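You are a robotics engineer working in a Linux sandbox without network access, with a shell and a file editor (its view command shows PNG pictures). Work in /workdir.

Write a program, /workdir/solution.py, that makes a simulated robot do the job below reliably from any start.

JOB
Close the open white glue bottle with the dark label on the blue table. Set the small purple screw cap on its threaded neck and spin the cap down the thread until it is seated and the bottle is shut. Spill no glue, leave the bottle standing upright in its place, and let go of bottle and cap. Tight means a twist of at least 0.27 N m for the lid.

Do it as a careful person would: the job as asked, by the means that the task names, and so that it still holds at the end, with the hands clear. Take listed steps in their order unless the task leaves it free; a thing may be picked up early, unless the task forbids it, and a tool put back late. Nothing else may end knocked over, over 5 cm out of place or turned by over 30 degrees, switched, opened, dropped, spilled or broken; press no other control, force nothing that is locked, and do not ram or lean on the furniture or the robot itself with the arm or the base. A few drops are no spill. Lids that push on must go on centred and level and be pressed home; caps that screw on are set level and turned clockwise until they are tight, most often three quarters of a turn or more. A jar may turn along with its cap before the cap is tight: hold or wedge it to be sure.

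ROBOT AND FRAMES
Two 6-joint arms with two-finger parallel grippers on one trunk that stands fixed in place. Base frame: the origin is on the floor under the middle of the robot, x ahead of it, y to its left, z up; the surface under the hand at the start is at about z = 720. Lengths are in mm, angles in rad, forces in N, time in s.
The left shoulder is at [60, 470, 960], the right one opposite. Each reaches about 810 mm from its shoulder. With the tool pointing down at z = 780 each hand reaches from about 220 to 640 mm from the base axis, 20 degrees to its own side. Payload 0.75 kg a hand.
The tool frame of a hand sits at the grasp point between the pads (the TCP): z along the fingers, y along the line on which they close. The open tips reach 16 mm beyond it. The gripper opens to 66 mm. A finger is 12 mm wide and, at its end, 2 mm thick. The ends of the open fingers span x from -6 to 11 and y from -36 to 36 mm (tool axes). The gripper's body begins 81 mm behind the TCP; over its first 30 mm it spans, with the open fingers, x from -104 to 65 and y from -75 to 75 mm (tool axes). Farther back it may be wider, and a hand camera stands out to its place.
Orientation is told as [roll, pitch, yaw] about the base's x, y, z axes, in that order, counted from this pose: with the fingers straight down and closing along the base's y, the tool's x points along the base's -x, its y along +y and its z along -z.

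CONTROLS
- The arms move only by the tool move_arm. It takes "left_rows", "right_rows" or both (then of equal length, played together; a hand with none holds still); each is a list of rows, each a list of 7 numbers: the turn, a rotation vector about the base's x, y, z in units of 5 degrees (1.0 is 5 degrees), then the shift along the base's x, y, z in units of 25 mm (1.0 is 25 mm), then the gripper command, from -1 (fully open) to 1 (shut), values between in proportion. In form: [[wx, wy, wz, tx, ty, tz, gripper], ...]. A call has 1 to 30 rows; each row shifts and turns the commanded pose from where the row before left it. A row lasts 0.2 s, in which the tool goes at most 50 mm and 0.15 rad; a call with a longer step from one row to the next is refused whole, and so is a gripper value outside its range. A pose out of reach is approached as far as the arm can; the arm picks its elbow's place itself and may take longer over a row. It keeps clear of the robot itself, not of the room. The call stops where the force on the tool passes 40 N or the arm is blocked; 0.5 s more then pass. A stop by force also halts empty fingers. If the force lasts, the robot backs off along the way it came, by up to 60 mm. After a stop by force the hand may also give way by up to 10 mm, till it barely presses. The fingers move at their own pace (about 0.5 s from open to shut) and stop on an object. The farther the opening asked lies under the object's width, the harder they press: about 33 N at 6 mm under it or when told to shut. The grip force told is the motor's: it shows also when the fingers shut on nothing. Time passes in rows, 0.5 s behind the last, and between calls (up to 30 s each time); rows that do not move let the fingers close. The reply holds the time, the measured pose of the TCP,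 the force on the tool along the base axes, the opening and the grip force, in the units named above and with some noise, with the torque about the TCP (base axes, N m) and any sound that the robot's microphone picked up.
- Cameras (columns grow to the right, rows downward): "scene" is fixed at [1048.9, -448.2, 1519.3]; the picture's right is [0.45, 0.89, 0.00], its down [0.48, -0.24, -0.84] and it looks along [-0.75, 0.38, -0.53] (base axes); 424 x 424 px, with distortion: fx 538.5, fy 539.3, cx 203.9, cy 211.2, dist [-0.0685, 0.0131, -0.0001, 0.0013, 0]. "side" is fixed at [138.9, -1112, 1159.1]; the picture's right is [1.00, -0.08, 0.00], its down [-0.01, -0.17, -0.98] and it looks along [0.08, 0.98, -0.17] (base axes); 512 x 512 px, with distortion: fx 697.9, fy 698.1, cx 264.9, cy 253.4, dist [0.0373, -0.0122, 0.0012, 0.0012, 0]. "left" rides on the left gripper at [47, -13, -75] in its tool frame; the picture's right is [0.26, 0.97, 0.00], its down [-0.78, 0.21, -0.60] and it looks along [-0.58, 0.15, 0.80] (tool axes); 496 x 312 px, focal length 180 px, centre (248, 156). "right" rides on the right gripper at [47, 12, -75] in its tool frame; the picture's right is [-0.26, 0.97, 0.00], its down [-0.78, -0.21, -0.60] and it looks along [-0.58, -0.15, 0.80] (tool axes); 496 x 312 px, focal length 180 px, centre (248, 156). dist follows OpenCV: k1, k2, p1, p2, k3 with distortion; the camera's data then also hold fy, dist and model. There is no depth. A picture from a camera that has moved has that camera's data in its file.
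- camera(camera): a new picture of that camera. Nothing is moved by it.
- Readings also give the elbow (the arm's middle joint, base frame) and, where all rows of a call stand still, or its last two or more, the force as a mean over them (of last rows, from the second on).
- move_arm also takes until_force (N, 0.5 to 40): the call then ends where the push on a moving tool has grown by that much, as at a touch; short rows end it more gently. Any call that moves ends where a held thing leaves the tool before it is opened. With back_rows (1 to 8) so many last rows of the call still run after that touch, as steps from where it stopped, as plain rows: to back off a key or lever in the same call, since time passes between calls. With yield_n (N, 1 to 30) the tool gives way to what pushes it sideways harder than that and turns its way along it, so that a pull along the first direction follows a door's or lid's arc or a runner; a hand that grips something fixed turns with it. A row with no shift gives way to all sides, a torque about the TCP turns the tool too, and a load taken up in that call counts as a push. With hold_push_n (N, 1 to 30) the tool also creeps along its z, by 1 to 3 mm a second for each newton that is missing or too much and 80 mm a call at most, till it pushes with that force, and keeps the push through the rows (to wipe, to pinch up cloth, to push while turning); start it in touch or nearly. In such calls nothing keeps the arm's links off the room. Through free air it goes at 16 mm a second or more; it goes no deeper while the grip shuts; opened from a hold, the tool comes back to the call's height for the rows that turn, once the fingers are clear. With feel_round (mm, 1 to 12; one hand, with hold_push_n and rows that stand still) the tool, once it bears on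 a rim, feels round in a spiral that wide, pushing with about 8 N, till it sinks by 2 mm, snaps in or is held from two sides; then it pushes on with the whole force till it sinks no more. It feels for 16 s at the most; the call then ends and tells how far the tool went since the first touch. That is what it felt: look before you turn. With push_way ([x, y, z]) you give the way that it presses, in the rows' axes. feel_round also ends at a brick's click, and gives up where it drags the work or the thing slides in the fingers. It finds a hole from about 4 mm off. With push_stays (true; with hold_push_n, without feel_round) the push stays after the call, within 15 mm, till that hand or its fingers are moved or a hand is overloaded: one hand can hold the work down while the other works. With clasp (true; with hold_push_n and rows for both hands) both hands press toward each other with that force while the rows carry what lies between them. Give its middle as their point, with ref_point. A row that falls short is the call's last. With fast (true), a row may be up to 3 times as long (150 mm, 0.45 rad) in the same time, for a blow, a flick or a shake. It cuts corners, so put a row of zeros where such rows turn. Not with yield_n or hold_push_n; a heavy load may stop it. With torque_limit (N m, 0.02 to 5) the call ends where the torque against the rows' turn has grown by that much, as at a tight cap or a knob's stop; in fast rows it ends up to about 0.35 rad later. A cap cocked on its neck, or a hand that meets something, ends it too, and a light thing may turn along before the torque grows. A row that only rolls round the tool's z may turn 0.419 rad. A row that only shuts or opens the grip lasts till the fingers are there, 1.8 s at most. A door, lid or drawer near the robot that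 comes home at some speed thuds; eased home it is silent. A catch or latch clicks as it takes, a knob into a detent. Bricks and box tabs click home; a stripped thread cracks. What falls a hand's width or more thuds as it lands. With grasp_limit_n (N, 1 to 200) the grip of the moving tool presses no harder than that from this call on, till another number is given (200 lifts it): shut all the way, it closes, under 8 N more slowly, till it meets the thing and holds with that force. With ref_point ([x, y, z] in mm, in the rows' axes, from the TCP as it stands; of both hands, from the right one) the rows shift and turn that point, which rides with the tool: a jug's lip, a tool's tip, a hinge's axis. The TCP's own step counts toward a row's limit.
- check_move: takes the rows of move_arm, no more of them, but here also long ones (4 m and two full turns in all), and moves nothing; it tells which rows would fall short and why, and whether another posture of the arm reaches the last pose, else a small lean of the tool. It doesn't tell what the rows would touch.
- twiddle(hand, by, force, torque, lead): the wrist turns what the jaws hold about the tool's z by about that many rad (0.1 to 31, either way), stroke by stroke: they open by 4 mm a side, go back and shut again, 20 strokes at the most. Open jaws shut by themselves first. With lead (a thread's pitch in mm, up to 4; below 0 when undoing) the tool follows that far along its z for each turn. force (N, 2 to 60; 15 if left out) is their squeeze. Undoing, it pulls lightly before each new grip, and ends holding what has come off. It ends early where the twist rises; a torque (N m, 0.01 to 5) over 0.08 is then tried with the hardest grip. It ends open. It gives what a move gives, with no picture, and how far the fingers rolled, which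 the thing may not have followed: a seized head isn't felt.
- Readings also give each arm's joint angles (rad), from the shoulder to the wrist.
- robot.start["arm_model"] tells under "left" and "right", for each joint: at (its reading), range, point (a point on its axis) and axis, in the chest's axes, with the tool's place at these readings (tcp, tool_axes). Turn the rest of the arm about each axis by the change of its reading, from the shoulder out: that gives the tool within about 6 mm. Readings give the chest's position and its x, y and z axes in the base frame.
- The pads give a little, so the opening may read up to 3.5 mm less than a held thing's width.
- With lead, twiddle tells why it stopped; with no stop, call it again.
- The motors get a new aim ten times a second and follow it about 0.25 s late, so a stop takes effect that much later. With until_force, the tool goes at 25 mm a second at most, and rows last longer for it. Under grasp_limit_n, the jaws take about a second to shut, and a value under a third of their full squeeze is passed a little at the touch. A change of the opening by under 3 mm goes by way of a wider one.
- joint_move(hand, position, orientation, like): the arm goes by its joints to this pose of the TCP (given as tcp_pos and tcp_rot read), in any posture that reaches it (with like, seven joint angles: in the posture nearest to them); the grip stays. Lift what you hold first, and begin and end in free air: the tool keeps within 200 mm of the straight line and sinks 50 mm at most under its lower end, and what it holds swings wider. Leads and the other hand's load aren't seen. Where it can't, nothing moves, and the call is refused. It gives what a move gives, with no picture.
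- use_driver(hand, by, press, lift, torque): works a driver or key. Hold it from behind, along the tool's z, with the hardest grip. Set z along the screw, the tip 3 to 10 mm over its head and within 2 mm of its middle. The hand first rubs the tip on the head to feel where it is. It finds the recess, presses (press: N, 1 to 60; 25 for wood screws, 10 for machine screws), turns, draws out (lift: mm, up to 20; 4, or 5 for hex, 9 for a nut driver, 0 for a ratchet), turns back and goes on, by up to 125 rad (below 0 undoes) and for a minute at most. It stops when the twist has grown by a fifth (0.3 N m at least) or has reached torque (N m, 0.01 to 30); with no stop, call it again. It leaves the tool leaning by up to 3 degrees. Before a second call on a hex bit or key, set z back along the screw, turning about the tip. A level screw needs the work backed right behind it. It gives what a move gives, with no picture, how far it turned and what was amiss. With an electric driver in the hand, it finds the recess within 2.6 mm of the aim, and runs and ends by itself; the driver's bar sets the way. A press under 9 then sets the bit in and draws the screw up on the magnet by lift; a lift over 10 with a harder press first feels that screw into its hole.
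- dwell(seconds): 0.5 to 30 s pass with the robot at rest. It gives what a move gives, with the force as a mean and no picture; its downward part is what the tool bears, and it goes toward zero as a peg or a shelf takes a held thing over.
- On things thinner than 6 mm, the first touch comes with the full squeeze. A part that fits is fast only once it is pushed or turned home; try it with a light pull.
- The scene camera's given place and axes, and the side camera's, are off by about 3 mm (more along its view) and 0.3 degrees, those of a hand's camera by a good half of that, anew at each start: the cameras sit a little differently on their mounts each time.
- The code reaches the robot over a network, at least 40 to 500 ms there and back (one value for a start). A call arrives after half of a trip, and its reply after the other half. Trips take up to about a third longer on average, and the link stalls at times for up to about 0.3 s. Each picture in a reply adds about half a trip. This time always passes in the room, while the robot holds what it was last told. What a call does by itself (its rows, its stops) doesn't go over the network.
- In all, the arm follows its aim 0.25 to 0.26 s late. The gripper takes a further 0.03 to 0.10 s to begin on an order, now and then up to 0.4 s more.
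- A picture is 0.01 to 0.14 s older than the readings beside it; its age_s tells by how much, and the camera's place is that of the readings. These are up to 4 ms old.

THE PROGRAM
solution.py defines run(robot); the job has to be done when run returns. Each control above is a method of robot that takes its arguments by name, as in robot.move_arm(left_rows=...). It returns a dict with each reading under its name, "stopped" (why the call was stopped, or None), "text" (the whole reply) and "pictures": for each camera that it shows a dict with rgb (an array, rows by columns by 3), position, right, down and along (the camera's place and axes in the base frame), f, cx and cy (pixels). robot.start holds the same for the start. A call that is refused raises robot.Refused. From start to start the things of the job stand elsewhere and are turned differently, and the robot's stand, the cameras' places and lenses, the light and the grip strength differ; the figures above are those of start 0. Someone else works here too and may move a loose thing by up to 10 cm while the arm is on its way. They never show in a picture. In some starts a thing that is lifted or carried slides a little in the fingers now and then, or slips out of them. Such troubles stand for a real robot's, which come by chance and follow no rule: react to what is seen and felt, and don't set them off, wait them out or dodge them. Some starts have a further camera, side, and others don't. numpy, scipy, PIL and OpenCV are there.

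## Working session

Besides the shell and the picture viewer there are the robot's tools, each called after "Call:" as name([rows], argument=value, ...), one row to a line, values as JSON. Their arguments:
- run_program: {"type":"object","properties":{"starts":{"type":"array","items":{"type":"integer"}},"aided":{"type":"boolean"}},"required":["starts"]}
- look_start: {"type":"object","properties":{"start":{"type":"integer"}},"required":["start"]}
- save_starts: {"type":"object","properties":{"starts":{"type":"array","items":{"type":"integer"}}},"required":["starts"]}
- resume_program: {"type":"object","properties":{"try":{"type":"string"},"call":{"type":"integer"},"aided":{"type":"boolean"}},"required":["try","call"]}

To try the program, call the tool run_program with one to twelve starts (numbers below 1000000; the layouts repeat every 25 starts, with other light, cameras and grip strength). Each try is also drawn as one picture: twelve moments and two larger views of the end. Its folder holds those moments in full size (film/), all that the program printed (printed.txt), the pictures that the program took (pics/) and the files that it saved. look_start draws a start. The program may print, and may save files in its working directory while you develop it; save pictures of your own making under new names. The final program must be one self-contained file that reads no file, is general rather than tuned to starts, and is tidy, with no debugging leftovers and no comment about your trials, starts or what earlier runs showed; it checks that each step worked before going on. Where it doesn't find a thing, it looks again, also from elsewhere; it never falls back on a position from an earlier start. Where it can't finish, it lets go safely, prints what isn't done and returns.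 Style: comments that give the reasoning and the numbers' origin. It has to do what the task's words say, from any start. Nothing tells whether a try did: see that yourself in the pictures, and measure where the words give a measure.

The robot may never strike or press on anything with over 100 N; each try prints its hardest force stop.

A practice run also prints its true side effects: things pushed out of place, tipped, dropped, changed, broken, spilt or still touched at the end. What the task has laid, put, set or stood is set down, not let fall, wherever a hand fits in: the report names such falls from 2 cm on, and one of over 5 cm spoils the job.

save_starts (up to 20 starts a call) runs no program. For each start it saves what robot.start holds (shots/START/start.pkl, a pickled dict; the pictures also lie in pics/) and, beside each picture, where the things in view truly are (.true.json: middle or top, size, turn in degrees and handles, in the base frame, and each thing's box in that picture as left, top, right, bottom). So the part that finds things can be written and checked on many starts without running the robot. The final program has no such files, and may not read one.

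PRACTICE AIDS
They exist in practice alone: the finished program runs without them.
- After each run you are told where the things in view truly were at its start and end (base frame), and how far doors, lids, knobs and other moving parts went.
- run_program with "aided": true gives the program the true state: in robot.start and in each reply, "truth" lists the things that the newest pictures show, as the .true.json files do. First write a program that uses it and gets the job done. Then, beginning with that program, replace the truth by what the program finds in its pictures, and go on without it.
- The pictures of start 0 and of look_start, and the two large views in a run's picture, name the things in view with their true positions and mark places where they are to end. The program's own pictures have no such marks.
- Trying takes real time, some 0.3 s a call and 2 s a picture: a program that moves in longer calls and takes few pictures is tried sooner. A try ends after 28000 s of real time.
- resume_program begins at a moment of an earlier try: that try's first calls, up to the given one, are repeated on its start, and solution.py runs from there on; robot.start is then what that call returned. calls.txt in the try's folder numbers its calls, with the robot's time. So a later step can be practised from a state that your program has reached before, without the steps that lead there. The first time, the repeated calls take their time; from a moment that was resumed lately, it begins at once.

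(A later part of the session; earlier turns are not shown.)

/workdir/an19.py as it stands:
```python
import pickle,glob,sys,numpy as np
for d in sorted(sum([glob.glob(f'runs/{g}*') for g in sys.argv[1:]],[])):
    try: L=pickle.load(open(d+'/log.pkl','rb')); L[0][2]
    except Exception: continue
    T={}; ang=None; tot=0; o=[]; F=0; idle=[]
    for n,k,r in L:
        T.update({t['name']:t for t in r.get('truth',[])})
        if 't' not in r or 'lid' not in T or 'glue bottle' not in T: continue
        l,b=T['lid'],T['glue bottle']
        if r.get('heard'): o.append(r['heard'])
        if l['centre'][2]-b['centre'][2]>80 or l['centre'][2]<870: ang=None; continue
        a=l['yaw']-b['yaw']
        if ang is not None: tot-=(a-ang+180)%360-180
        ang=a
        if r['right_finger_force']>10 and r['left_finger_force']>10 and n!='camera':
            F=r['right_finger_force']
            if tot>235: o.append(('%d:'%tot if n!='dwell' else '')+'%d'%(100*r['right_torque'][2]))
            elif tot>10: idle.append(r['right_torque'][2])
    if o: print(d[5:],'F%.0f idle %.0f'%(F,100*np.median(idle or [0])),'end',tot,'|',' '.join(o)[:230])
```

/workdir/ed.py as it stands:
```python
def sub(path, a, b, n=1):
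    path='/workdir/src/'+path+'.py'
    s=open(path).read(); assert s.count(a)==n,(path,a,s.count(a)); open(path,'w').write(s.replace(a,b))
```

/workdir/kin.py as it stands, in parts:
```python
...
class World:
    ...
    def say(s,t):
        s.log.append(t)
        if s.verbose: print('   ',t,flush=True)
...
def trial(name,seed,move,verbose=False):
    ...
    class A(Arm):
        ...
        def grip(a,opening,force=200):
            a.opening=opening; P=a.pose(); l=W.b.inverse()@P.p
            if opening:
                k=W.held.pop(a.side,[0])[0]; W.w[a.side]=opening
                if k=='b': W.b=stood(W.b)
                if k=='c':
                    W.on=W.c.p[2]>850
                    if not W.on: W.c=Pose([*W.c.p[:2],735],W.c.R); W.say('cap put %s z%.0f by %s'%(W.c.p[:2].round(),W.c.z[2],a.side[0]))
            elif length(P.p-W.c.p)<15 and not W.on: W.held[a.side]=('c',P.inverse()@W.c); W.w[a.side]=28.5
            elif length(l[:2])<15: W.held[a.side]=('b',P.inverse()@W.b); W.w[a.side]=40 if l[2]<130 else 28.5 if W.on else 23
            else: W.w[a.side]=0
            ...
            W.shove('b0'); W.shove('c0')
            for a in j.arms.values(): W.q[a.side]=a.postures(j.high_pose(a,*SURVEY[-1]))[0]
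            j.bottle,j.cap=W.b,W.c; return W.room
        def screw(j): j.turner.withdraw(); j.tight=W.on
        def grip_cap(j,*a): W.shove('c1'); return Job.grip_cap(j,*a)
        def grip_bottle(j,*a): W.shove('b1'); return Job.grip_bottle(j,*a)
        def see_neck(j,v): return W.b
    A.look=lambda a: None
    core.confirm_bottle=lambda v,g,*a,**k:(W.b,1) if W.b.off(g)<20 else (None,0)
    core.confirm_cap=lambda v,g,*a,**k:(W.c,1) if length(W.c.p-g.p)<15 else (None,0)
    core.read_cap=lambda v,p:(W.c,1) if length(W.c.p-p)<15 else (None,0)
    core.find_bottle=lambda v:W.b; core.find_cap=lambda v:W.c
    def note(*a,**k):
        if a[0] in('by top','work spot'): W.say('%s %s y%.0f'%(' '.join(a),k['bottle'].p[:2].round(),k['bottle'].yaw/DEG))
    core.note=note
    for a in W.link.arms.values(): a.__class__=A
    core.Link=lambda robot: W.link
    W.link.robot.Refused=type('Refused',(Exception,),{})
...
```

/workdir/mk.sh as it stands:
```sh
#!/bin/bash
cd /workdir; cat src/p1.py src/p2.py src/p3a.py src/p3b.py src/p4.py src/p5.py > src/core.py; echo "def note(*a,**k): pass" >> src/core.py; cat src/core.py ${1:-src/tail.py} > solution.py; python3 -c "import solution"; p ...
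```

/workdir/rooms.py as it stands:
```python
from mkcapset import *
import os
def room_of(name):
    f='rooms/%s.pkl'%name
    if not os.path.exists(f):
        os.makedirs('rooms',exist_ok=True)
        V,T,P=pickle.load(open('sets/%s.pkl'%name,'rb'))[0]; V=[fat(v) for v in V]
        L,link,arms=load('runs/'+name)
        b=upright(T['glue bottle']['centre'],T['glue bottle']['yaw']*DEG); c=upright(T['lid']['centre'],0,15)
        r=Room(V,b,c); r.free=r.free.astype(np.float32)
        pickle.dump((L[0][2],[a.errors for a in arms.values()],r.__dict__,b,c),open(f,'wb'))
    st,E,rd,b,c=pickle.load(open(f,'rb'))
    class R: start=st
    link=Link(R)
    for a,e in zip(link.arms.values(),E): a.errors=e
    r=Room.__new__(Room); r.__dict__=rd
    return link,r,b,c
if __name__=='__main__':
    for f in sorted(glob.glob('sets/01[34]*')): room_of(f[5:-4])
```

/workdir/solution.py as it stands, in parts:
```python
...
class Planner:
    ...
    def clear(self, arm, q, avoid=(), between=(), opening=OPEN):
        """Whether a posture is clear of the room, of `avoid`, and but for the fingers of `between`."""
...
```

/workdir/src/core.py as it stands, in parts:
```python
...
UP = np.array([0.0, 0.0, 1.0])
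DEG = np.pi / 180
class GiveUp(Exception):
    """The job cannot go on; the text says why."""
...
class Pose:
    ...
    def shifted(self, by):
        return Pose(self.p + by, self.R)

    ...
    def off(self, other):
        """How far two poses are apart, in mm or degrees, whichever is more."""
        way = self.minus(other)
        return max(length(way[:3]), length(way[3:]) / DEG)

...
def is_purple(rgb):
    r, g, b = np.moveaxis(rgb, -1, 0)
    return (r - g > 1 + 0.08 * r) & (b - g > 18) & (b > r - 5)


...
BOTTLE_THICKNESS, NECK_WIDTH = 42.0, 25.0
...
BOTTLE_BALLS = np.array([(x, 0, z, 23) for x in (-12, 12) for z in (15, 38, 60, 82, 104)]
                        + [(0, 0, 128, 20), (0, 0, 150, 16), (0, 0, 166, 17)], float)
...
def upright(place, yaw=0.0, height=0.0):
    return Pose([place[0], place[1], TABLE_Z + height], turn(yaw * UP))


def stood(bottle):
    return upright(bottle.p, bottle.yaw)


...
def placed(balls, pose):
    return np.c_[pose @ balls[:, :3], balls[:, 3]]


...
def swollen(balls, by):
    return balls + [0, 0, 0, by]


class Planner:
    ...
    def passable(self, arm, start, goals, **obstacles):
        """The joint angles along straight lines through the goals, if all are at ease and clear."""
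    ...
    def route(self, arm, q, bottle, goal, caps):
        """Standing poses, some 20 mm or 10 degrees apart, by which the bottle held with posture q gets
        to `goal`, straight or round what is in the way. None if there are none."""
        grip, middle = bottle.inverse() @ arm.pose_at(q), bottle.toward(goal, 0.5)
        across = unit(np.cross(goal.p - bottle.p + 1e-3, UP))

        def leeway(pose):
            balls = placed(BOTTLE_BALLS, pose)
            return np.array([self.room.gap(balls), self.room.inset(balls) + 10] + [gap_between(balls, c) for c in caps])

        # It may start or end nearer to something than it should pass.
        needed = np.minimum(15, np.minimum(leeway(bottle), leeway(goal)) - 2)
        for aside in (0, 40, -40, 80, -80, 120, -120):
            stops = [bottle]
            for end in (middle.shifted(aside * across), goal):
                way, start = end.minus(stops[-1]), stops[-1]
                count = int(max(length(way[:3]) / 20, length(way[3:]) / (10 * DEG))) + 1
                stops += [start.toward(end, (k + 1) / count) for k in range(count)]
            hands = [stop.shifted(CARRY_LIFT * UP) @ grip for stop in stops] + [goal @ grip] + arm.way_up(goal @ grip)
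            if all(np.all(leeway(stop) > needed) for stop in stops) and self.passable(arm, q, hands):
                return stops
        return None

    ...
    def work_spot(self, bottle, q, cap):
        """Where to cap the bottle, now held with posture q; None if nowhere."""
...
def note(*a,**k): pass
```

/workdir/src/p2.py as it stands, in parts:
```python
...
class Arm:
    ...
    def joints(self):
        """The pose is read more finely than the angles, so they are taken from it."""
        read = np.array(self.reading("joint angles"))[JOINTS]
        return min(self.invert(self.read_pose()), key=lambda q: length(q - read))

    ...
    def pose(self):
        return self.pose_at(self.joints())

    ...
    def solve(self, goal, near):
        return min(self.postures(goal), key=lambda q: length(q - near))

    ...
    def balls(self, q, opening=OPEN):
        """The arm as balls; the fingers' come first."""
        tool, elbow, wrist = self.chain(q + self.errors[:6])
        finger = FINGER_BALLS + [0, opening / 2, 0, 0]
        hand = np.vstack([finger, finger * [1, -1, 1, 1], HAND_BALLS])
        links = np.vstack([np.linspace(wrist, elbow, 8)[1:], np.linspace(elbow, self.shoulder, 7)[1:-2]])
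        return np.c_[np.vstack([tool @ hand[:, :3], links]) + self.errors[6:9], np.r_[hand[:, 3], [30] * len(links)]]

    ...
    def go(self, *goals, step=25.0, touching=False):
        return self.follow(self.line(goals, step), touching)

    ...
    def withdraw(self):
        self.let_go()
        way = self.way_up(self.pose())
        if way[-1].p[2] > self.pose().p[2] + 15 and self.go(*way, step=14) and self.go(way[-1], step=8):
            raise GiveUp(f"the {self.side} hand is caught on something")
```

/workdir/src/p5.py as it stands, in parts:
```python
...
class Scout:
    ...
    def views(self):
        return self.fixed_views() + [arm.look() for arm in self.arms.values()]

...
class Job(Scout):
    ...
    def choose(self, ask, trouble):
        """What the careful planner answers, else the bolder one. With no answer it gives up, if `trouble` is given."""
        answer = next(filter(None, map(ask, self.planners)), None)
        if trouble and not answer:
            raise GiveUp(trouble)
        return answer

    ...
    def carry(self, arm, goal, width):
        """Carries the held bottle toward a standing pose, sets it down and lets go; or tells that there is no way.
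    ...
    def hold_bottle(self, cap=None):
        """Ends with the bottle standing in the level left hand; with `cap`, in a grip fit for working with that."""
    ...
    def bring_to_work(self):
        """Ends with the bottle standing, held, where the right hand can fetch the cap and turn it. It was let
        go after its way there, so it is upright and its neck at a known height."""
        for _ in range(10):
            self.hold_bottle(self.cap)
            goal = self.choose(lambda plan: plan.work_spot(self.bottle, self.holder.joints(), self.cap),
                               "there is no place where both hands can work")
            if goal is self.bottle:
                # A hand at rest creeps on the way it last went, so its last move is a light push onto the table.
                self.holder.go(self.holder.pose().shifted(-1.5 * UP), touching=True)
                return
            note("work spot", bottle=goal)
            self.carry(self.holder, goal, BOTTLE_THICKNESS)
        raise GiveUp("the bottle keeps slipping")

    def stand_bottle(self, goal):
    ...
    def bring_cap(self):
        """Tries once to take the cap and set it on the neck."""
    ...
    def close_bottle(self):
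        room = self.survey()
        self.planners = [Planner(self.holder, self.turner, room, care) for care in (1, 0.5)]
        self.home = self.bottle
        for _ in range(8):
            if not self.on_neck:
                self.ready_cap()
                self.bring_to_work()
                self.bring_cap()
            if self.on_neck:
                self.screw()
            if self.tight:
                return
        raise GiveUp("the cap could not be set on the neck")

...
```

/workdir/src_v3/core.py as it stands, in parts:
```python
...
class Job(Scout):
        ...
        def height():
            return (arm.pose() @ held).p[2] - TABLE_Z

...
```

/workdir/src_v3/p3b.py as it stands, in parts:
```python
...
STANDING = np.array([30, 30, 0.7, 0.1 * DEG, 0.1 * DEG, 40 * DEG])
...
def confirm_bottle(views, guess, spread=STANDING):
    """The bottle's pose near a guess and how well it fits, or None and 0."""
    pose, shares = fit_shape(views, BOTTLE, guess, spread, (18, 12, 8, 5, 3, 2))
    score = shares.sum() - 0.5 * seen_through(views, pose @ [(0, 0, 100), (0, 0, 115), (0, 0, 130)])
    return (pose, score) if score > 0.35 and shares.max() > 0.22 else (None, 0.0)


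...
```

```bash
cd /workdir; python3 an19.py 024 | cut -c1-250 | tail -30; grep -h "slid" runs/024_start*/out.txt | cut -c1-110; grep -il crack runs/024*/calls.txt runs/024*/printed.txt
```

```text
024_start11 F32 idle 5 end 284.0 | 240:5 249:2 256:10 264:24 271:42 41 37 277:54 56 52 285:57 59 56 284:9
024_start20 F23 idle 4 end 284.0 | 239:8 247:6 255:9 263:21 270:39 38 39 277:54 55 56 282:56 56 55 284:40 43 45 284:38 36 37 284:31 25 28 284:26 24 24 284:9
024_start21 F24 idle 5 end 270.0 | 241:11 248:27 21 23 256:31 30 28 258:28 27 26 260:48 41 42 265:60 53 48 270:61 56 53 270:15
024_start211 F23 idle 4 end 264.0 | 239:8 247:14 254:36 30 34 260:49 43 43 262:40 40 40 262:39 35 36 262:44 46 42 264:46 53 49 265:36 35 39 264:14
024_start3 F32 idle 8 end 284.0 | 239:3 247:7 255:15 263:20 270:37 33 31 275:54 47 44 281:61 56 55 284:67 67 65 284:21
#66 slid bottle [525.   -6.3 810.3] y166 t14.4 ERR [1.  0.7 1.3] y-4 tt14 | [510.2   5.1 904. ] z [ 27.3 -30.4
#72 slid bottle [541.5 -19.3 807.9] y168 t1.8 ERR [0.5 0.7 0.9] y-4 tt2 | [545.  -23.3 904.3] z [ 27.2 -30.5] 
#176 slid bottle [463.4  -5.3 807.3] y140 t0.5 ERR [1.4 1.7 0.3] y1 tt0 | [470.2 -13.8 828.2] z [ 41.7 -38.7] 
#219 slid bottle [402.   12.8 807.3] y132 t1.0 ERR [2.  1.8 0.3] y2 tt1 | [407.1   3.6 825.6] z [ 37.2 -43. ] 
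#60 slid bottle [463.9 177.  807. ] y38 t0.2 ERR [ 1.9 -2.   0. ] y0 tt0 | [466.2 180.9 822.4] z [44.4 35.2] F
#97 slid bottle [434.1 114.4 807.1] y-2 t1.8 ERR [ 2.1 -0.6  0.1] y-2 tt0 | [442.1 115.7 818.7] z [56.7  1.1] 
#134 slid bottle [386.7  67.  807.1] y-36 t0.9 ERR [ 2.7 -2.   0.1] y-0 tt0 | [394.2  63.  815.7] z [ 45.1 -34
#200 slid bottle [386.5  64.8 807.7] y-40 t0.3 ERR [ 1.5 -1.2 -0.3] y1 tt0 | [386.5  64.6 898.4] z [ 0.3 -0.1]
#254 slid bottle [422.  107.  808.7] y-6 t8.8 ERR [ 2.  -2.   0.7] y-1 tt9 | [423.  117.7 902.5] z [ 0.9 -0.8]
#260 slid bottle [423.8  96.2 807.7] y-8 t2.1 ERR [ 1.8 -1.8  0.7] y-2 tt2 | [424.7  91.2 902.3] z [ 1.1 -0.9]
#67 slid bottle [287.   17.4 807.5] y88 t2.5 ERR [ 4.  -0.6  0.5] y2 tt3 | [287.8   7.4 821.2] z [ -1.4 -56.7]
#106 slid bottle [282.7 -14.9 809. ] y86 t21.6 ERR [ 3.7 -0.9  0. ] y3 tt22 | [282.6 -29.2 823.1] z [ -5.2 -56
#112 slid bottle [289.5  18.6 806.5] y88 t0.9 ERR [ 3.5 -1.4 -0.5] y6 tt1 | [289.6   8.2 826.5] z [ -5.2 -56.6
#245 slid bottle [299.   82.3 807.5] y95 t2.0 ERR [ 3.  -1.7  0.5] y4 tt2 | [301.2  78.  824.6] z [  3.7 -56.8
#120 slid bottle [300.3  54.7 809. ] y-112 t1.4 ERR [-2.7  1.7  2. ] y1 tt3 | [293.3  45.  819.2] z [-23.7 -51
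#150 slid bottle [303.7  57.  809.3] y-113 t0.6 ERR [-3.3  1.   2.3] y-1 tt1 | [299.7  52.  815.8] z [-21.9 -5
#187 slid bottle [281.1 -15.3 809.7] y-107 t27.3 ERR [-4.9  0.7  1.7] y2 tt27 | [276.1 -25.8 814.5] z [-20.3 -
#193 slid bottle [299.1  19.8 807.6] y-113 t0.7 ERR [-3.9 -0.2  1.6] y1 tt0 | [293.1  11.5 819.1] z [-20.5 -52
#223 slid bottle [302.2  16.6 807.8] y-112 t1.0 ERR [-3.8  0.6  0.8] y1 tt1 | [298.6  12.5 818.8] z [-21.9 -52
#503 slid bottle [302.1  38.9 809.8] y-112 t23.4 ERR [-2.9 -1.1  0.8] y1 tt24 | [297.3  35.5 826.7] z [-19.9 -
#509 slid bottle [291.7   3.4 808.1] y-109 t1.2 ERR [-3.3  1.4  1.1] y1 tt1 | [286.6  -4.3 819.1] z [-20.2 -53
#539 slid bottle [293.8  -4.  808.5] y-108 t0.4 ERR [-3.2  1.   1.5] y1 tt1 | [290.6  -7.9 818.9] z [-17.5 -54
#66 slid bottle [527.7  -6.9 809.6] y-11 t16.5 ERR [1.7 0.1 0.6] y-2 tt16 | [511.5   5.5 899.7] z [ 27.4 -30.5
#72 slid bottle [545.2 -22.9 807.2] y-9 t2.7 ERR [1.2 0.1 0.2] y-2 tt3 | [549.4 -28.1 900.6] z [ 27.2 -30.6] F
#176 slid bottle [471.8   8.7 808.2] y-43 t1.1 ERR [ 2.8 -1.3  1.2] y-0 tt1 | [478.3   3.2 827.4] z [ 42.1 -38
#60 slid bottle [397.2 140.2 807.4] y-0 t0.6 ERR [ 0.2 -0.8  0.4] y-1 tt0 | [396.4 141.1 902.8] z [ 0.5 -0.6] 
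#165 slid bottle [400.4 136.3 807.6] y-44 t0.0 ERR [ 1.4 -0.7  0.6] y-0 tt0 | [403.7 133.3 819. ] z [ 40.8 -39
#202 slid bottle [355.6  75.3 807.3] y-63 t0.6 ERR [1.6 0.3 0.3] y1 tt1 | [359.9  65.1 823.8] z [ 24.4 -51.4] 
#234 slid bottle [359.1  73.9 807. ] y-63 t0.3 ERR [ 1.1 -0.1  0. ] y1 tt0 | [361.6  67.7 823.1] z [ 25.6 -50.
#264 slid bottle [362.5  71.  806.9] y-65 t0.4 ERR [ 1.5 -1.  -0.1] y1 tt1 | [364.2  65.5 819.9] z [ 25.8 -50.
#301 slid bottle [324.   24.9 807.2] y-79 t0.9 ERR [ 1.  -0.1  0.2] y1 tt1 | [325.8  14.5 821.2] z [  9.5 -56.
#450 slid bottle [328.8  38.8 808.9] y-77 t3.4 ERR [ 0.8 -1.2  0.9] y1 tt4 | [329.6  33.3 820.1] z [ 14.9 -54.
#485 slid bottle [363.4  78.1 808.6] y-60 t5.6 ERR [ 1.4 -0.9  0.6] y1 tt6 | [365.7  72.2 820.9] z [ 29.2 -48.
#568 slid bottle [401.  136.  808.1] y-46 t0.8 ERR [ 1.  -1.   0.1] y1 tt1 | [399.  136.9 904.6] z [ 1.  -0.8]
```

```bash
cd /workdir; cp -r src src_v4; cat > e1.py <<'E'
from ed import sub
sub('p4','''            if all(np.all(leeway(stop) > needed) for stop in stops) and self.passable(arm, q, hands):
                return stops''','''            if (all(np.all(leeway(stop) > needed) for stop in stops)
                    and self.passable(arm, arm.solve(hands[0], q), hands[1:])):
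                return stops''')
sub('p5','''        """Ends with the bottle standing, held, where the right hand can fetch the cap and turn it. It was let
        go after its way there, so it is upright and its neck at a known height."""
        for _ in range(10):
            self.hold_bottle(self.cap)
            goal = self.choose(lambda plan: plan.work_spot(self.bottle, self.holder.joints(), self.cap),
                               "there is no place where both hands can work")
            if goal is self.bottle:
                # A hand at rest creeps on the way it last went, so its last move is a light push onto the table.
                self.holder.go(self.holder.pose().shifted(-1.5 * UP), touching=True)
                return
            note("work spot", bottle=goal)
            self.carry(self.holder, goal, BOTTLE_THICKNESS)
        raise GiveUp("the bottle keeps slipping")
''','''        """Tells whether the bottle has got to stand, held, where the right hand can fetch the cap and turn it.
        It is let go after its way there, so it is upright and its neck at a known height."""
        for _ in range(10):
            self.hold_bottle(self.cap)
            goal = self.choose(lambda plan: plan.work_spot(self.bottle, self.holder.joints(), self.cap), None)
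            if goal is self.bottle:
                # A hand at rest creeps on the way it last went, so its last move is a light push onto the table.
                self.holder.go(self.holder.pose().shifted(-1.5 * UP), touching=True)
                return True
            note("work spot", bottle=goal)
            if not (goal and self.carry(self.holder, goal, BOTTLE_THICKNESS)):
                break
        self.holder.withdraw()      # this grip leads nowhere, so the next try chooses another
        return False
''')
sub('p5','''                self.bring_to_work()
                self.bring_cap()
''','''                if self.bring_to_work():
                    self.bring_cap()
''')
E
python3 e1.py; ./mk.sh; sed -n 1,40p src/dev.py
```

```text
import sys,pickle,traceback
import numpy as np
class Logged:
    def __init__(s,robot):
        s._r=robot; s.start=robot.start; s.Refused=robot.Refused; s.log=[('start',{},robot.start)]
    def __getattr__(s,n):
        def f(**k):
            r=getattr(s._r,n)(**k); s.log.append((n,k,r))
            if r['stopped']: print('   #%d STOPPED'%(len(s.log)-1),n,r['stopped'])
            ex={a:b for a,b in r.items() if not a.startswith(('left_','right_','chest')) and 'joints allow' not in a and a not in('t','text','stopped','truth','pictures','taken')}
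            if ex: print('   #%d'%(len(s.log)-1),n,ex)
            s.events(r)
            return r
        return f
    def events(s,r):
        seen=s.__dict__.setdefault('seen',{})
        for t in r.get('truth',[]):
            if t['name'] not in('lid','glue bottle'): continue
            c=np.array(t['centre'],float); old=seen.get(t['name'])
            held=any(r.get(a+'_finger_force',0)>4 and r[a+'_gripper_width']>15 and np.linalg.norm(c-r[a+'_tcp_pos'])<110 for a in('left','right'))
            if old is not None and not held and (np.linalg.norm(c-old[0])>6 or abs(t['tilt']-old[1])>8): print('   #%d EVENT'%(len(s.log)-1),t['name'],old[0],'->',c,'y',t['yaw'],'t',t['tilt'],'at t=',r.get('t'))
            seen[t['name']]=(c,t['tilt'])
    def truth(s,name):
        for n,k,r in s.log[::-1]:
            for t in r.get('truth',[]):
                if t['name']==name: return t
    def show(s,arm,tag=''):
        P=arm.pose()
        print('#%d'%(len(s.log)-1),tag,P.p,'z',np.degrees(P.z[:2]),'F','%.0f %.0f %.0f'%tuple(arm.reading('contact_force')),'Tz',arm.reading('torque')[2],'w',arm.reading('gripper_width'),arm.reading('finger_force'),*['<%d %d %d y%d t%d>'%(*t['centre'],t['yaw'],t['tilt']) for t in (s.truth('lid'),s.truth('glue bottle')) if t])
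def devrun(main,robot):
    robot=Logged(robot); old=sys.stdout; sys.stdout=open('out.txt','w')
    np.set_printoptions(precision=1,suppress=True,linewidth=200)
    try: main(robot)
    except Exception: traceback.print_exc(file=sys.stdout); traceback.print_exc(file=old)
    finally: pickle.dump(robot.log,open('log.pkl','wb')); sys.stdout.flush(); sys.stdout=old
```

```bash
cd /workdir; python3 - <<'E'
s=open('kin.py').read()
s=s.replace("""    core.confirm_bottle=lambda v,g,*a,**k:(W.b,1) if W.b.off(g)<20 else (None,0)
""","""    def cb(v,g,*a,**k):
        if os.environ.get('SLIDE') and sys._getframe(1).f_code.co_name=='carried' and W.rng.random()<float(os.environ['SLIDE']):
            W.say('slid %s'%W.b.p[:2].round()); return None,0
        return (W.b,1) if W.b.off(g)<20 else (None,0)
    core.confirm_bottle=cb
""")
s=s.replace("if k=='b': W.b=stood(W.b)","if k=='b': W.b=upright(W.b.p+W.rng.normal(0,1.5,3),W.b.yaw+W.rng.normal(0,1.5)*DEG)")
open('kin.py','w').write(s)
E
(SLIDE=0.3 timeout 560 python3 kin.py none 0 108 > k_none.txt 2>&1 &) ; SLIDE=0.3 timeout 560 python3 kin.py b1 0 180 > k_b1.txt 2>&1; for f in k_none.txt k_b1.txt; do grep -c ^OK $f; grep -v ^OK $f | cut -c1-500; grep "{" $f | cut -c1-200 | head; done
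```

```text
108
180
OK   start13 116 1s {'room:l:swing<travel<grip_bottle': -1} by top left [318. 165.] y110; b1->[351. 250.]; by top left [351. 250.] y113; work spot [280. -20.] y84; slid [298.  48.]; work spot [280. -2
```

```bash
cd /workdir; grep -n "note(" src/p1.py src/p2.py src/p3a.py src/p3b.py src/p4.py src/p5.py | cut -c1-150; cat > e2.py <<'E'
from ed import sub
sub('p5','''        pose, score = confirm_bottle(self.views(), self.bottle, np.r_[10, 10, STANDING[2:5], 5 * DEG])
        note("see", score, bottle=pose)''','''        pose, _ = confirm_bottle(self.views(), self.bottle, np.r_[10, 10, STANDING[2:5], 5 * DEG])
        note("see", bottle=pose)''')
sub('p1','''from itertools import chain, islice, product

import numpy as np
import cv2
''','''"""Screws the purple cap onto the open glue bottle, and leaves the bottle standing in its place.

1. Both hands look over the table. Matching its pattern between all pictures shows how far the arms' readings
   are off. The same pictures give the bottle, the cap and whatever else is in the way.
2. The left hand pinches the bottle's flat sides, so that it can't turn with the cap, and stands it where both
   arms reach. A bottle that faces the wrong way for that grip is first turned by its neck.
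3. The right hand sets the cap on the neck and turns it clockwise till the wrist feels that it is tight.
4. The bottle is stood back as it was, both hands go clear, and a last look checks the result.

Lengths are in mm, angles in rad and poses in the base frame, unless something else is said.
"""
from itertools import chain, islice, product

import cv2
import numpy as np
''')
E
python3 e2.py; cat > fin.sh <<'E'
#!/bin/bash
cd /workdir; cat src/p1.py src/p2.py src/p3a.py src/p3b.py src/p4.py src/p5.py | grep -v '^ *note(' > solution.py; python3 -c "import solution"; python3 -m pyflakes solution.py; wc solution.py; awk 'length>120{print FILENAME":"FNR": "length}' solution.py
E
chmod +x fin.sh; ./fin.sh; python3 - <<'E'
import ast,re,collections
s=open('/workdir/solution.py').read(); t=ast.parse(s)
names=[n.name for n in ast.walk(t) if isinstance(n,(ast.FunctionDef,ast.ClassDef))]+[x.id for n in t.body if isinstance(n,ast.Assign) for g in n.targets for x in ast.walk(g) if isinstance(x,ast.Name)]
used=collections.Counter([n.id for n in ast.walk(t) if isinstance(n,ast.Name) and isinstance(n.ctx,ast.Load)]+[n.attr for n in ast.walk(t) if isinstance(n,ast.Attribute) and isinstance(n.ctx,ast.Load)])
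print('unused',[n for n in names if not used[n]])
print('attrs',{n.attr for n in ast.walk(t) if isinstance(n,ast.Attribute) and isinstance(n.ctx,ast.Store) and not used[n.attr]})
for f in ast.walk(t):
    if isinstance(f,ast.FunctionDef):
        st={n.id for n in ast.walk(f) if isinstance(n,ast.Name) and isinstance(n.ctx,ast.Store)}|{a.arg for a in f.args.args}; ld={n.id for n in ast.walk(f) if isinstance(n,ast.Name) and isinstance(n.ctx,ast.Load)}
        if st-ld-{'_','self'}: print(f.name,st-ld-{'_'})
E
```

```text
src/p1.py:316:    note("calibrated", len(known), counts, *[np.r_[a.errors[:6] / DEG, a.errors[6:12]] for a in arms.values()])
src/p3b.py:107:    note("read", *[100 * fit[1] for fit in fits])
src/p5.py:40:            note("refused", start, goal)
src/p5.py:100:        note("found", bottle=self.bottle, cap=self.cap)
src/p5.py:106:        note("see", score, bottle=pose)
src/p5.py:118:        note("sought", bottle=self.bottle)
src/p5.py:125:        note("see", cap=cap)
src/p5.py:171:            note("step", hand.off(arm.pose()), arm=arm)
src/p5.py:174:                note("gripped", arm=arm)
src/p5.py:188:            note("slid", bottle=seen, arm=arm)
src/p5.py:212:            note("leg", seen and seen.off(expected), bottle=seen, arm=arm)
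src/p5.py:224:        note("set down", arm=arm, bottle=self.bottle)
src/p5.py:226:        note("let go", arm=arm)
src/p5.py:235:        note("by top", arm.side, bottle=goal)
src/p5.py:257:                note("hold", way[0] / DEG)
src/p5.py:274:            note("work spot", bottle=goal)
src/p5.py:299:        note("sought", self.cap.z, cap=self.cap)
src/p5.py:315:        note("cap gripped", held.p, cap=cap, arm=arm)
src/p5.py:347:        note("body", whole, bottle=pose)
src/p5.py:348:        note("mouth", rim, bottle=mouth)
src/p5.py:364:            note("in hand", cap and (arm.pose().inverse() @ cap).minus(held), cap=cap)
src/p5.py:390:            note("above", miss, arm=arm)
src/p5.py:395:        note("enter", miss, height, arm=arm)
src/p5.py:399:            note("felt", miss, height, arm=arm)
src/p5.py:402:        note("on", miss, height, arm=arm)
src/p5.py:439:            note("wound", cap=cap, arm=arm)
src/p5.py:445:        note("at cap", hand.minus(arm.pose())[:3], arm=arm)
src/p5.py:464:            note("turn %.2f" % self.turned, arm=arm)
src/p5.py:480:        note("twist", twists[-1])
 1628 10475 82531 solution.py
solution.py:444: 121
solution.py:993: 121
solution.py:1626: 121
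unused ['__matmul__']
attrs set()
python3.13: No module named pyflakes
```

```bash
cd /workdir; cat > e3.py <<'E'
from ed import sub
sub('p2','"""0 at a joint\'s end, at the straight wrist (where two joints line up) or at full stretch; over 1 well clear."""','"""0 at a joint\'s end, at full stretch or with a straight wrist (two joints line up); over 1 well clear."""')
sub('p5','''        self.twists = []            # the torque after each step of that
''','''        self.twists = []            # the wrist's torque after each step of that
''')
sub('p5','''    def binds(self):
''','''    def cap_twists(self):
        """The twists on the cap itself. The wrist's own friction shows in the first 2 rad, where the cap runs free."""
        return np.array(self.twists) - np.clip(np.median(self.twists[:5]), 0.02, 0.2)

    def binds(self):
''')
sub('p5','''        # The wrist's own friction shows in the first 2 rad, where the cap runs free.
        twists = np.array(self.twists) - np.clip(np.median(self.twists[:5]), 0.02, 0.2)
''','''        twists = self.cap_twists()
''')
sub('p5','''    undone = [text for text, done in (("the cap is not on the bottle", job.on_neck), ("the cap is not tight", job.tight),
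                                      ("the bottle was not seen standing in its place", job.back)) if not done]
    print("Not done: " + "; ".join(undone) + "." if undone else "The bottle is shut and stands in its place.")
''','''    checks = {"the cap is not on the bottle": job.on_neck, "the cap is not tight": job.tight,
              "the bottle was not seen standing in its place": job.back}
    if all(checks.values()):
        print(f"The bottle is shut with a twist of {job.cap_twists().max():.2f} N m and stands in its place.")
    else:
        print("Not done: " + "; ".join(text for text, done in checks.items() if not done) + ".")
''')
E
python3 e3.py; ./fin.sh 2>&1 | grep -v pyflakes; awk 'length>120' solution.py
```

```text
 1634 10491 82696 solution.py
solution.py:993: 121
        return [swollen(placed(BOTTLE_BALLS, bottle), spare), swollen(self.holder.balls(q, BOTTLE_THICKNESS), 8 + spare)]
```

```bash
cd /workdir; cat > e4.py <<'E'
from ed import sub
sub('p4','''        return [swollen(placed(BOTTLE_BALLS, bottle), spare), swollen(self.holder.balls(q, BOTTLE_THICKNESS), 8 + spare)]''','''        return [swollen(placed(BOTTLE_BALLS, bottle), spare),
                swollen(self.holder.balls(q, BOTTLE_THICKNESS), 8 + spare)]''')
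E
python3 e4.py; ./fin.sh 2>&1 | grep -v pyflakes
```

```text
 1635 10491 82712 solution.py
```

Call:
run_program(starts=[35,36,37,38,39,40,41,42,43,44,45,46], aided=false)

```text
start 35: the program ran to its end; ended at 216 s after 227 calls; force stops 0; side effects: none; picture: runs/025_start35/film.png
truly, at the start (base frame, mm): glue bottle middle [568.0, 71.0, 806.0], turned -41.0 degrees; lid middle [460.0, -70.0, 735.0], turned -180.0 degrees; cleaner spray trigger middle [570.0, -339.0, 900.0], turned to -0.0 degrees (shut 0.0, open 20.0); cleaner spray middle [570.0, -370.0, 832.0], turned -90.0 degrees
truly, at the end (base frame, mm): glue bottle middle [569.0, 72.0, 806.0], turned -43.0 degrees; cleaner spray trigger middle [570.0, -339.0, 900.0], turned to -0.0 degrees (shut 0.0, open 20.0); lid middle [569.0, 72.0, 882.0], turned -58.0 degrees; cleaner spray middle [570.0, -370.0, 832.0], turned -90.0 degrees
truly, parts that move: cleaner spray trigger turns from 0 (shut) to 20 (open) degrees: -0 at the start, -0 to -0 on the way, -0 at the end
The bottle is shut with a twist of 0.51 N m and stands in its place.

start 36: the program ran to its end; ended at 417 s after 367 calls; force stops 0; side effects: none; picture: runs/025_start36/film.png
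truly, at the start (base frame, mm): glue bottle middle [548.0, -25.0, 806.0], turned -8.0 degrees; lid middle [460.0, -70.0, 735.0], turned 180.0 degrees; cleaner spray trigger middle [570.0, -340.0, 900.0], turned to -0.0 degrees (shut 0.0, open 20.0); cleaner spray middle [570.0, -370.0, 832.0], turned -90.0 degrees
truly, at the end (base frame, mm): glue bottle middle [549.0, -27.0, 806.0], turned -9.0 degrees; cleaner spray trigger middle [570.0, -340.0, 900.0], turned to -0.0 degrees (shut 0.0, open 20.0); lid middle [549.0, -27.0, 881.0], turned -30.0 degrees; cleaner spray middle [570.0, -370.0, 832.0], turned -90.0 degrees
truly, parts that move: cleaner spray trigger turns from 0 (shut) to 20 (open) degrees: -0 at the start, -0 to -0 on the way, -0 at the end; red sandal toe strap end turns from 0 (shut) to 70 (open) degrees: 35 at the start, 35 to 35 on the way, 35 at the end
The bottle is shut with a twist of 0.55 N m and stands in its place.

start 37: the program ran to its end; ended at 377 s after 261 calls; force stops 0; side effects: none; picture: runs/025_start37/film.png
truly, at the start (base frame, mm): glue bottle middle [322.0, -21.0, 806.0], turned -177.0 degrees; lid middle [460.0, -70.0, 735.0], turned -180.0 degrees; cleaner spray trigger middle [570.0, -339.0, 900.0], turned to -0.0 degrees (shut 0.0, open 20.0); cleaner spray middle [570.0, -370.0, 832.0], turned -90.0 degrees
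truly, at the end (base frame, mm): glue bottle middle [323.0, -20.0, 806.0], turned -179.0 degrees; lid middle [323.0, -20.0, 881.0], turned -4.0 degrees; cleaner spray trigger middle [570.0, -339.0, 900.0], turned to -0.0 degrees (shut 0.0, open 20.0); cleaner spray middle [570.0, -370.0, 832.0], turned -90.0 degrees
truly, parts that move: cleaner spray trigger turns from 0 (shut) to 20 (open) degrees: -0 at the start, -0 to -0 on the way, -0 at the end
The bottle is shut with a twist of 0.53 N m and stands in its place.

start 38: the program ran to its end; ended at 339 s after 311 calls; force stops 0; side effects: none; picture: runs/025_start38/film.png
truly, at the start (base frame, mm): glue bottle middle [318.0, 165.0, 806.0], turned 148.0 degrees; lid middle [410.0, -70.0, 735.0], turned -180.0 degrees; cleaner spray trigger middle [520.0, -339.0, 900.0], turned to -0.0 degrees (shut 0.0, open 20.0); cleaner spray middle [520.0, -370.0, 832.0], turned -90.0 degrees; ankle boot middle [638.0, 310.0, 772.0], turned -179.0 degrees; ankle boot middle [648.0, 414.0, 772.0], turned 180.0 degrees
truly, at the end (base frame, mm): glue bottle middle [317.0, 165.0, 806.0], turned 148.0 degrees; lid middle [317.0, 165.0, 881.0], turned -12.0 degrees; cleaner spray trigger middle [520.0, -339.0, 900.0], turned to -0.0 degrees (shut 0.0, open 20.0); cleaner spray middle [520.0, -370.0, 832.0], turned -90.0 degrees
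truly, parts that move: cleaner spray trigger turns from 0 (shut) to 20 (open) degrees: -0 at the start, -0 to -0 on the way, -0 at the end
The bottle is shut with a twist of 0.53 N m and stands in its place.

start 39: the program ran to its end; ended at 250 s after 237 calls; force stops 0; side effects: none; picture: runs/025_start39/film.png
truly, at the start (base frame, mm): glue bottle middle [458.0, 179.0, 806.0], turned 39.0 degrees; lid middle [410.0, -70.0, 735.0], turned -180.0 degrees; cleaner spray trigger middle [520.0, -339.0, 900.0], turned to -0.0 degrees (shut 0.0, open 20.0)
truly, at the end (base frame, mm): glue bottle middle [456.0, 173.0, 806.0], turned 39.0 degrees; lid middle [456.0, 173.0, 881.0], turned 62.0 degrees; cleaner spray trigger middle [520.0, -339.0, 900.0], turned to -0.0 degrees (shut 0.0, open 20.0); cleaner spray middle [520.0, -370.0, 832.0], turned -90.0 degrees
truly, parts that move: cleaner spray trigger turns from 0 (shut) to 20 (open) degrees: -0 at the start, -0 to -0 on the way, -0 at the end
The bottle is shut with a twist of 0.60 N m and stands in its place.

start 40: the program ran to its end; ended at 407 s after 294 calls; force stops 0; side effects: none; picture: runs/025_start40/film.png
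truly, at the start (base frame, mm): glue bottle middle [322.0, 1.0, 806.0], turned -180.0 degrees; lid middle [460.0, -120.0, 735.0], turned 180.0 degrees; cleaner spray trigger middle [570.0, -390.0, 900.0], turned to -0.0 degrees (shut 0.0, open 20.0)
truly, at the end (base frame, mm): glue bottle middle [324.0, 0.0, 806.0], turned 180.0 degrees; lid middle [324.0, 0.0, 881.0], turned -10.0 degrees; cleaner spray trigger middle [570.0, -390.0, 900.0], turned to -0.0 degrees (shut 0.0, open 20.0); cleaner spray middle [570.0, -420.0, 832.0], turned -90.0 degrees
truly, parts that move: cleaner spray trigger turns from 0 (shut) to 20 (open) degrees: -0 at the start, -0 to -0 on the way, -0 at the end
The bottle is shut with a twist of 0.53 N m and stands in its place.

start 41: the program ran to its end; ended at 310 s after 295 calls; force stops 0; side effects: none; picture: runs/025_start41/film.png
truly, at the start (base frame, mm): glue bottle middle [302.0, 111.0, 806.0], turned 141.0 degrees; lid middle [360.0, -120.0, 735.0], turned -180.0 degrees; cleaner spray middle [470.0, -420.0, 832.0], turned -90.0 degrees
truly, at the end (base frame, mm): glue bottle middle [301.0, 109.0, 806.0], turned 142.0 degrees; lid middle [301.0, 109.0, 882.0], turned 14.0 degrees; cleaner spray trigger middle [470.0, -389.0, 900.0], turned to -0.0 degrees (shut 0.0, open 20.0); cleaner spray middle [470.0, -420.0, 832.0], turned -90.0 degrees; ankle boot middle [588.0, 260.0, 772.0], turned -179.0 degrees; ankle boot middle [598.0, 364.0, 772.0], turned 180.0 degrees
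truly, parts that move: cleaner spray trigger turns from 0 (shut) to 20 (open) degrees: -0 at the start, -0 to -0 on the way, -0 at the end
The bottle is shut with a twist of 0.50 N m and stands in its place.

start 42: the program ran to its end; ended at 272 s after 329 calls; force stops 0; side effects: none; picture: runs/025_start42/film.png
truly, at the start (base frame, mm): glue bottle middle [448.0, 200.0, 806.0], turned -118.0 degrees; lid middle [460.0, -20.0, 735.0], turned -180.0 degrees; cleaner spray trigger middle [570.0, -289.0, 900.0], turned to -0.0 degrees (shut 0.0, open 20.0)
truly, at the end (base frame, mm): glue bottle middle [449.0, 200.0, 806.0], turned -117.0 degrees; lid middle [449.0, 200.0, 882.0], turned -133.0 degrees; cleaner spray trigger middle [570.0, -289.0, 900.0], turned to -0.0 degrees (shut 0.0, open 20.0); cleaner spray middle [570.0, -320.0, 832.0], turned -90.0 degrees
truly, parts that move: cleaner spray trigger turns from 0 (shut) to 20 (open) degrees: -0 at the start, -0 to -0 on the way, -0 at the end
The bottle is shut with a twist of 0.55 N m and stands in its place.

start 43: the program ran to its end; ended at 200 s after 206 calls; force stops 0; side effects: none; picture: runs/025_start43/film.png
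truly, at the start (base frame, mm): glue bottle middle [317.0, 115.0, 806.0], turned 82.0 degrees; lid middle [410.0, -70.0, 735.0], turned -180.0 degrees; cleaner spray trigger middle [520.0, -339.0, 900.0], turned to -0.0 degrees (shut 0.0, open 20.0); cleaner spray middle [520.0, -370.0, 832.0], turned -90.0 degrees
truly, at the end (base frame, mm): glue bottle middle [320.0, 115.0, 806.0], turned 81.0 degrees; lid middle [320.0, 115.0, 882.0], turned -61.0 degrees; cleaner spray trigger middle [520.0, -339.0, 900.0], turned to -0.0 degrees (shut 0.0, open 20.0); cleaner spray middle [520.0, -370.0, 832.0], turned -90.0 degrees
truly, parts that move: cleaner spray trigger turns from 0 (shut) to 20 (open) degrees: -0 at the start, -0 to -0 on the way, -0 at the end
The bottle is shut with a twist of 0.43 N m and stands in its place.

start 44: the program ran to its end; ended at 337 s after 362 calls; force stops 0; side effects: none; picture: runs/025_start44/film.png
truly, at the start (base frame, mm): glue bottle middle [467.0, 175.0, 806.0], turned 45.0 degrees; lid middle [410.0, -70.0, 735.0], turned -180.0 degrees; cleaner spray trigger middle [520.0, -339.0, 900.0], turned to -0.0 degrees (shut 0.0, open 20.0); ankle boot middle [638.0, 310.0, 772.0], turned -179.0 degrees; cleaner spray middle [520.0, -370.0, 832.0], turned -90.0 degrees; ankle boot middle [648.0, 414.0, 772.0], turned 180.0 degrees
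truly, at the end (base frame, mm): glue bottle middle [467.0, 174.0, 806.0], turned 46.0 degrees; lid middle [467.0, 174.0, 882.0], turned 55.0 degrees; cleaner spray trigger middle [520.0, -339.0, 900.0], turned to -0.0 degrees (shut 0.0, open 20.0); cleaner spray middle [520.0, -370.0, 832.0], turned -90.0 degrees
truly, parts that move: cleaner spray trigger turns from 0 (shut) to 20 (open) degrees: -0 at the start, -0 to -0 on the way, -0 at the end
The bottle is shut with a twist of 0.53 N m and stands in its place.

start 45: the program ran to its end; ended at 228 s after 229 calls; force stops 0; side effects: none; picture: runs/025_start45/film.png
truly, at the start (base frame, mm): glue bottle middle [294.0, 89.0, 806.0], turned -87.0 degrees; lid middle [410.0, -120.0, 735.0], turned 180.0 degrees; cleaner spray trigger middle [520.0, -390.0, 900.0], turned to -0.0 degrees (shut 0.0, open 20.0); ankle boot middle [638.0, 260.0, 772.0], turned -179.0 degrees; cleaner spray middle [520.0, -420.0, 832.0], turned -90.0 degrees; ankle boot middle [648.0, 364.0, 772.0], turned 180.0 degrees
truly, at the end (base frame, mm): glue bottle middle [295.0, 88.0, 806.0], turned -85.0 degrees; lid middle [295.0, 88.0, 881.0], turned -60.0 degrees; cleaner spray trigger middle [520.0, -390.0, 900.0], turned to -0.0 degrees (shut 0.0, open 20.0); cleaner spray middle [520.0, -420.0, 832.0], turned -90.0 degrees
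truly, parts that move: cleaner spray trigger turns from 0 (shut) to 20 (open) degrees: -0 at the start, -0 to -0 on the way, -0 at the end
The bottle is shut with a twist of 0.53 N m and stands in its place.

start 46: the program ran to its end; ended at 315 s after 247 calls; force stops 0; side effects: none; picture: runs/025_start46/film.png
truly, at the start (base frame, mm): glue bottle middle [313.0, 126.0, 806.0], turned -64.0 degrees; lid middle [410.0, -70.0, 735.0], turned -180.0 degrees; cleaner spray middle [520.0, -370.0, 832.0], turned -90.0 degrees
truly, at the end (base frame, mm): glue bottle middle [312.0, 123.0, 806.0], turned -75.0 degrees; lid middle [312.0, 123.0, 882.0], turned -66.0 degrees; cleaner spray trigger middle [520.0, -339.0, 900.0], turned to -0.0 degrees (shut 0.0, open 20.0); cleaner spray middle [520.0, -370.0, 832.0], turned -90.0 degrees
truly, parts that move: cleaner spray trigger turns from 0 (shut) to 20 (open) degrees: -0 at the start, -0 to -0 on the way, -0 at the end
The bottle is shut with a twist of 0.53 N m and stands in its place.
```

View /workdir/runs/025_start46/film.png

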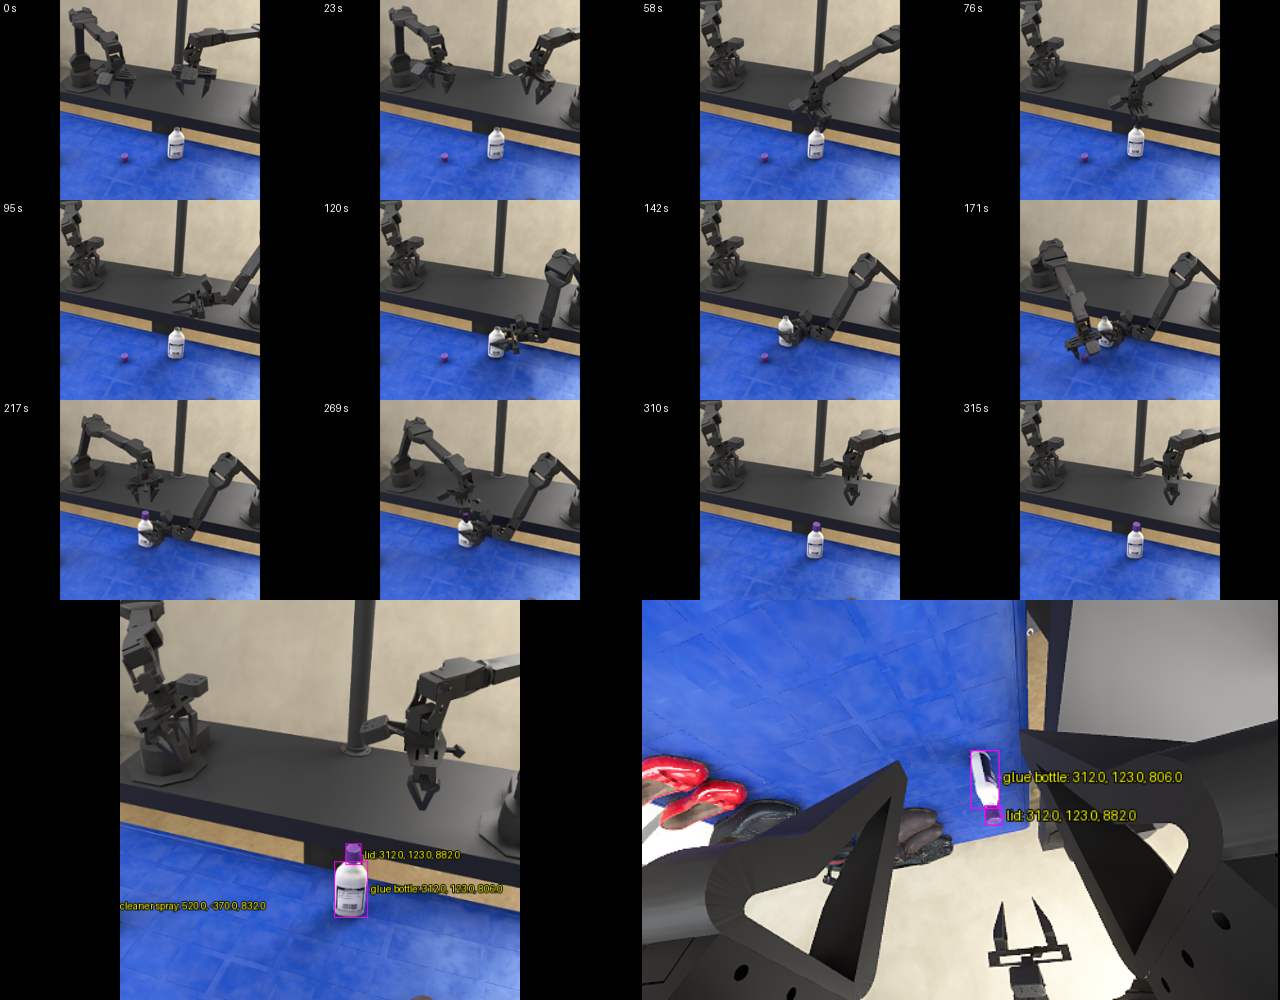

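```bash
cd /workdir; ls runs/025_start46 runs/025_start46/film | head -40; sed -n 1,6p runs/025_start46/calls.txt | cut -c1-300; cat runs/025_start46/printed.txt; grep -ihE "crack|thud|sound|click" runs/025*/calls.txt | cut -c1-200 | head
```

```text
runs/025_start46:
calls.txt
film
film.png
pics
printed.txt
solution.py

runs/025_start46/film:
00_0s.png
01_23s.png
02_58s.png
03_76s.png
04_95s.png
05_120s.png
06_142s.png
07_171s.png
08_217s.png
09_269s.png
10_310s.png
11_315s.png
1 1.4 s joint_move
2 2.8 s joint_move
3 3.1 s camera
4 6.0 s joint_move
5 6.4 s camera
6 8.9 s joint_move
The bottle is shut with a twist of 0.53 N m and stands in its place.
```

```bash
cd /workdir; for d in runs/025_*; do echo -n "$(basename $d):$(ls $d/pics | grep -c side.png) "; done; echo; ls shots | wc -l; for d in shots/*; do ls $d/pics | grep -q side || echo "no side $d"; done
python3 - <<'E'
import glob,cv2,numpy as np,sys
sys.path.insert(0,'/workdir'); from solution import is_purple
T=[]
for d in sorted(glob.glob('/workdir/runs/025_*')):
    im=cv2.imread(sorted(glob.glob(d+'/film/*'))[-1]); m=is_purple(cv2.GaussianBlur(im[...,::-1].astype(np.float32),(0,0),1)).astype(np.uint8)
    n,l,s,c=cv2.connectedComponentsWithStats(m); k=1+s[1:,4].argmax(); x,y=c[k].astype(int)
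    im=cv2.copyMakeBorder(im,100,100,100,100,0); t=cv2.resize(im[y+70:y+190,x+55:x+145],None,fx=2.4,fy=2.4,interpolation=cv2.INTER_CUBIC); cv2.putText(t,d[-2:],(4,20),0,.7,(0,255,255),2); T.append(t)
cv2.imwrite('/workdir/pics/ends025.png',np.vstack([np.hstack(T[:6]),np.hstack(T[6:])]))
E
```

```text
025_start35:28 025_start36:47 025_start37:30 025_start38:41 025_start39:28 025_start40:38 025_start41:39 025_start42:45 025_start43:23 025_start44:51 025_start45:28 025_start46:31 
35
```

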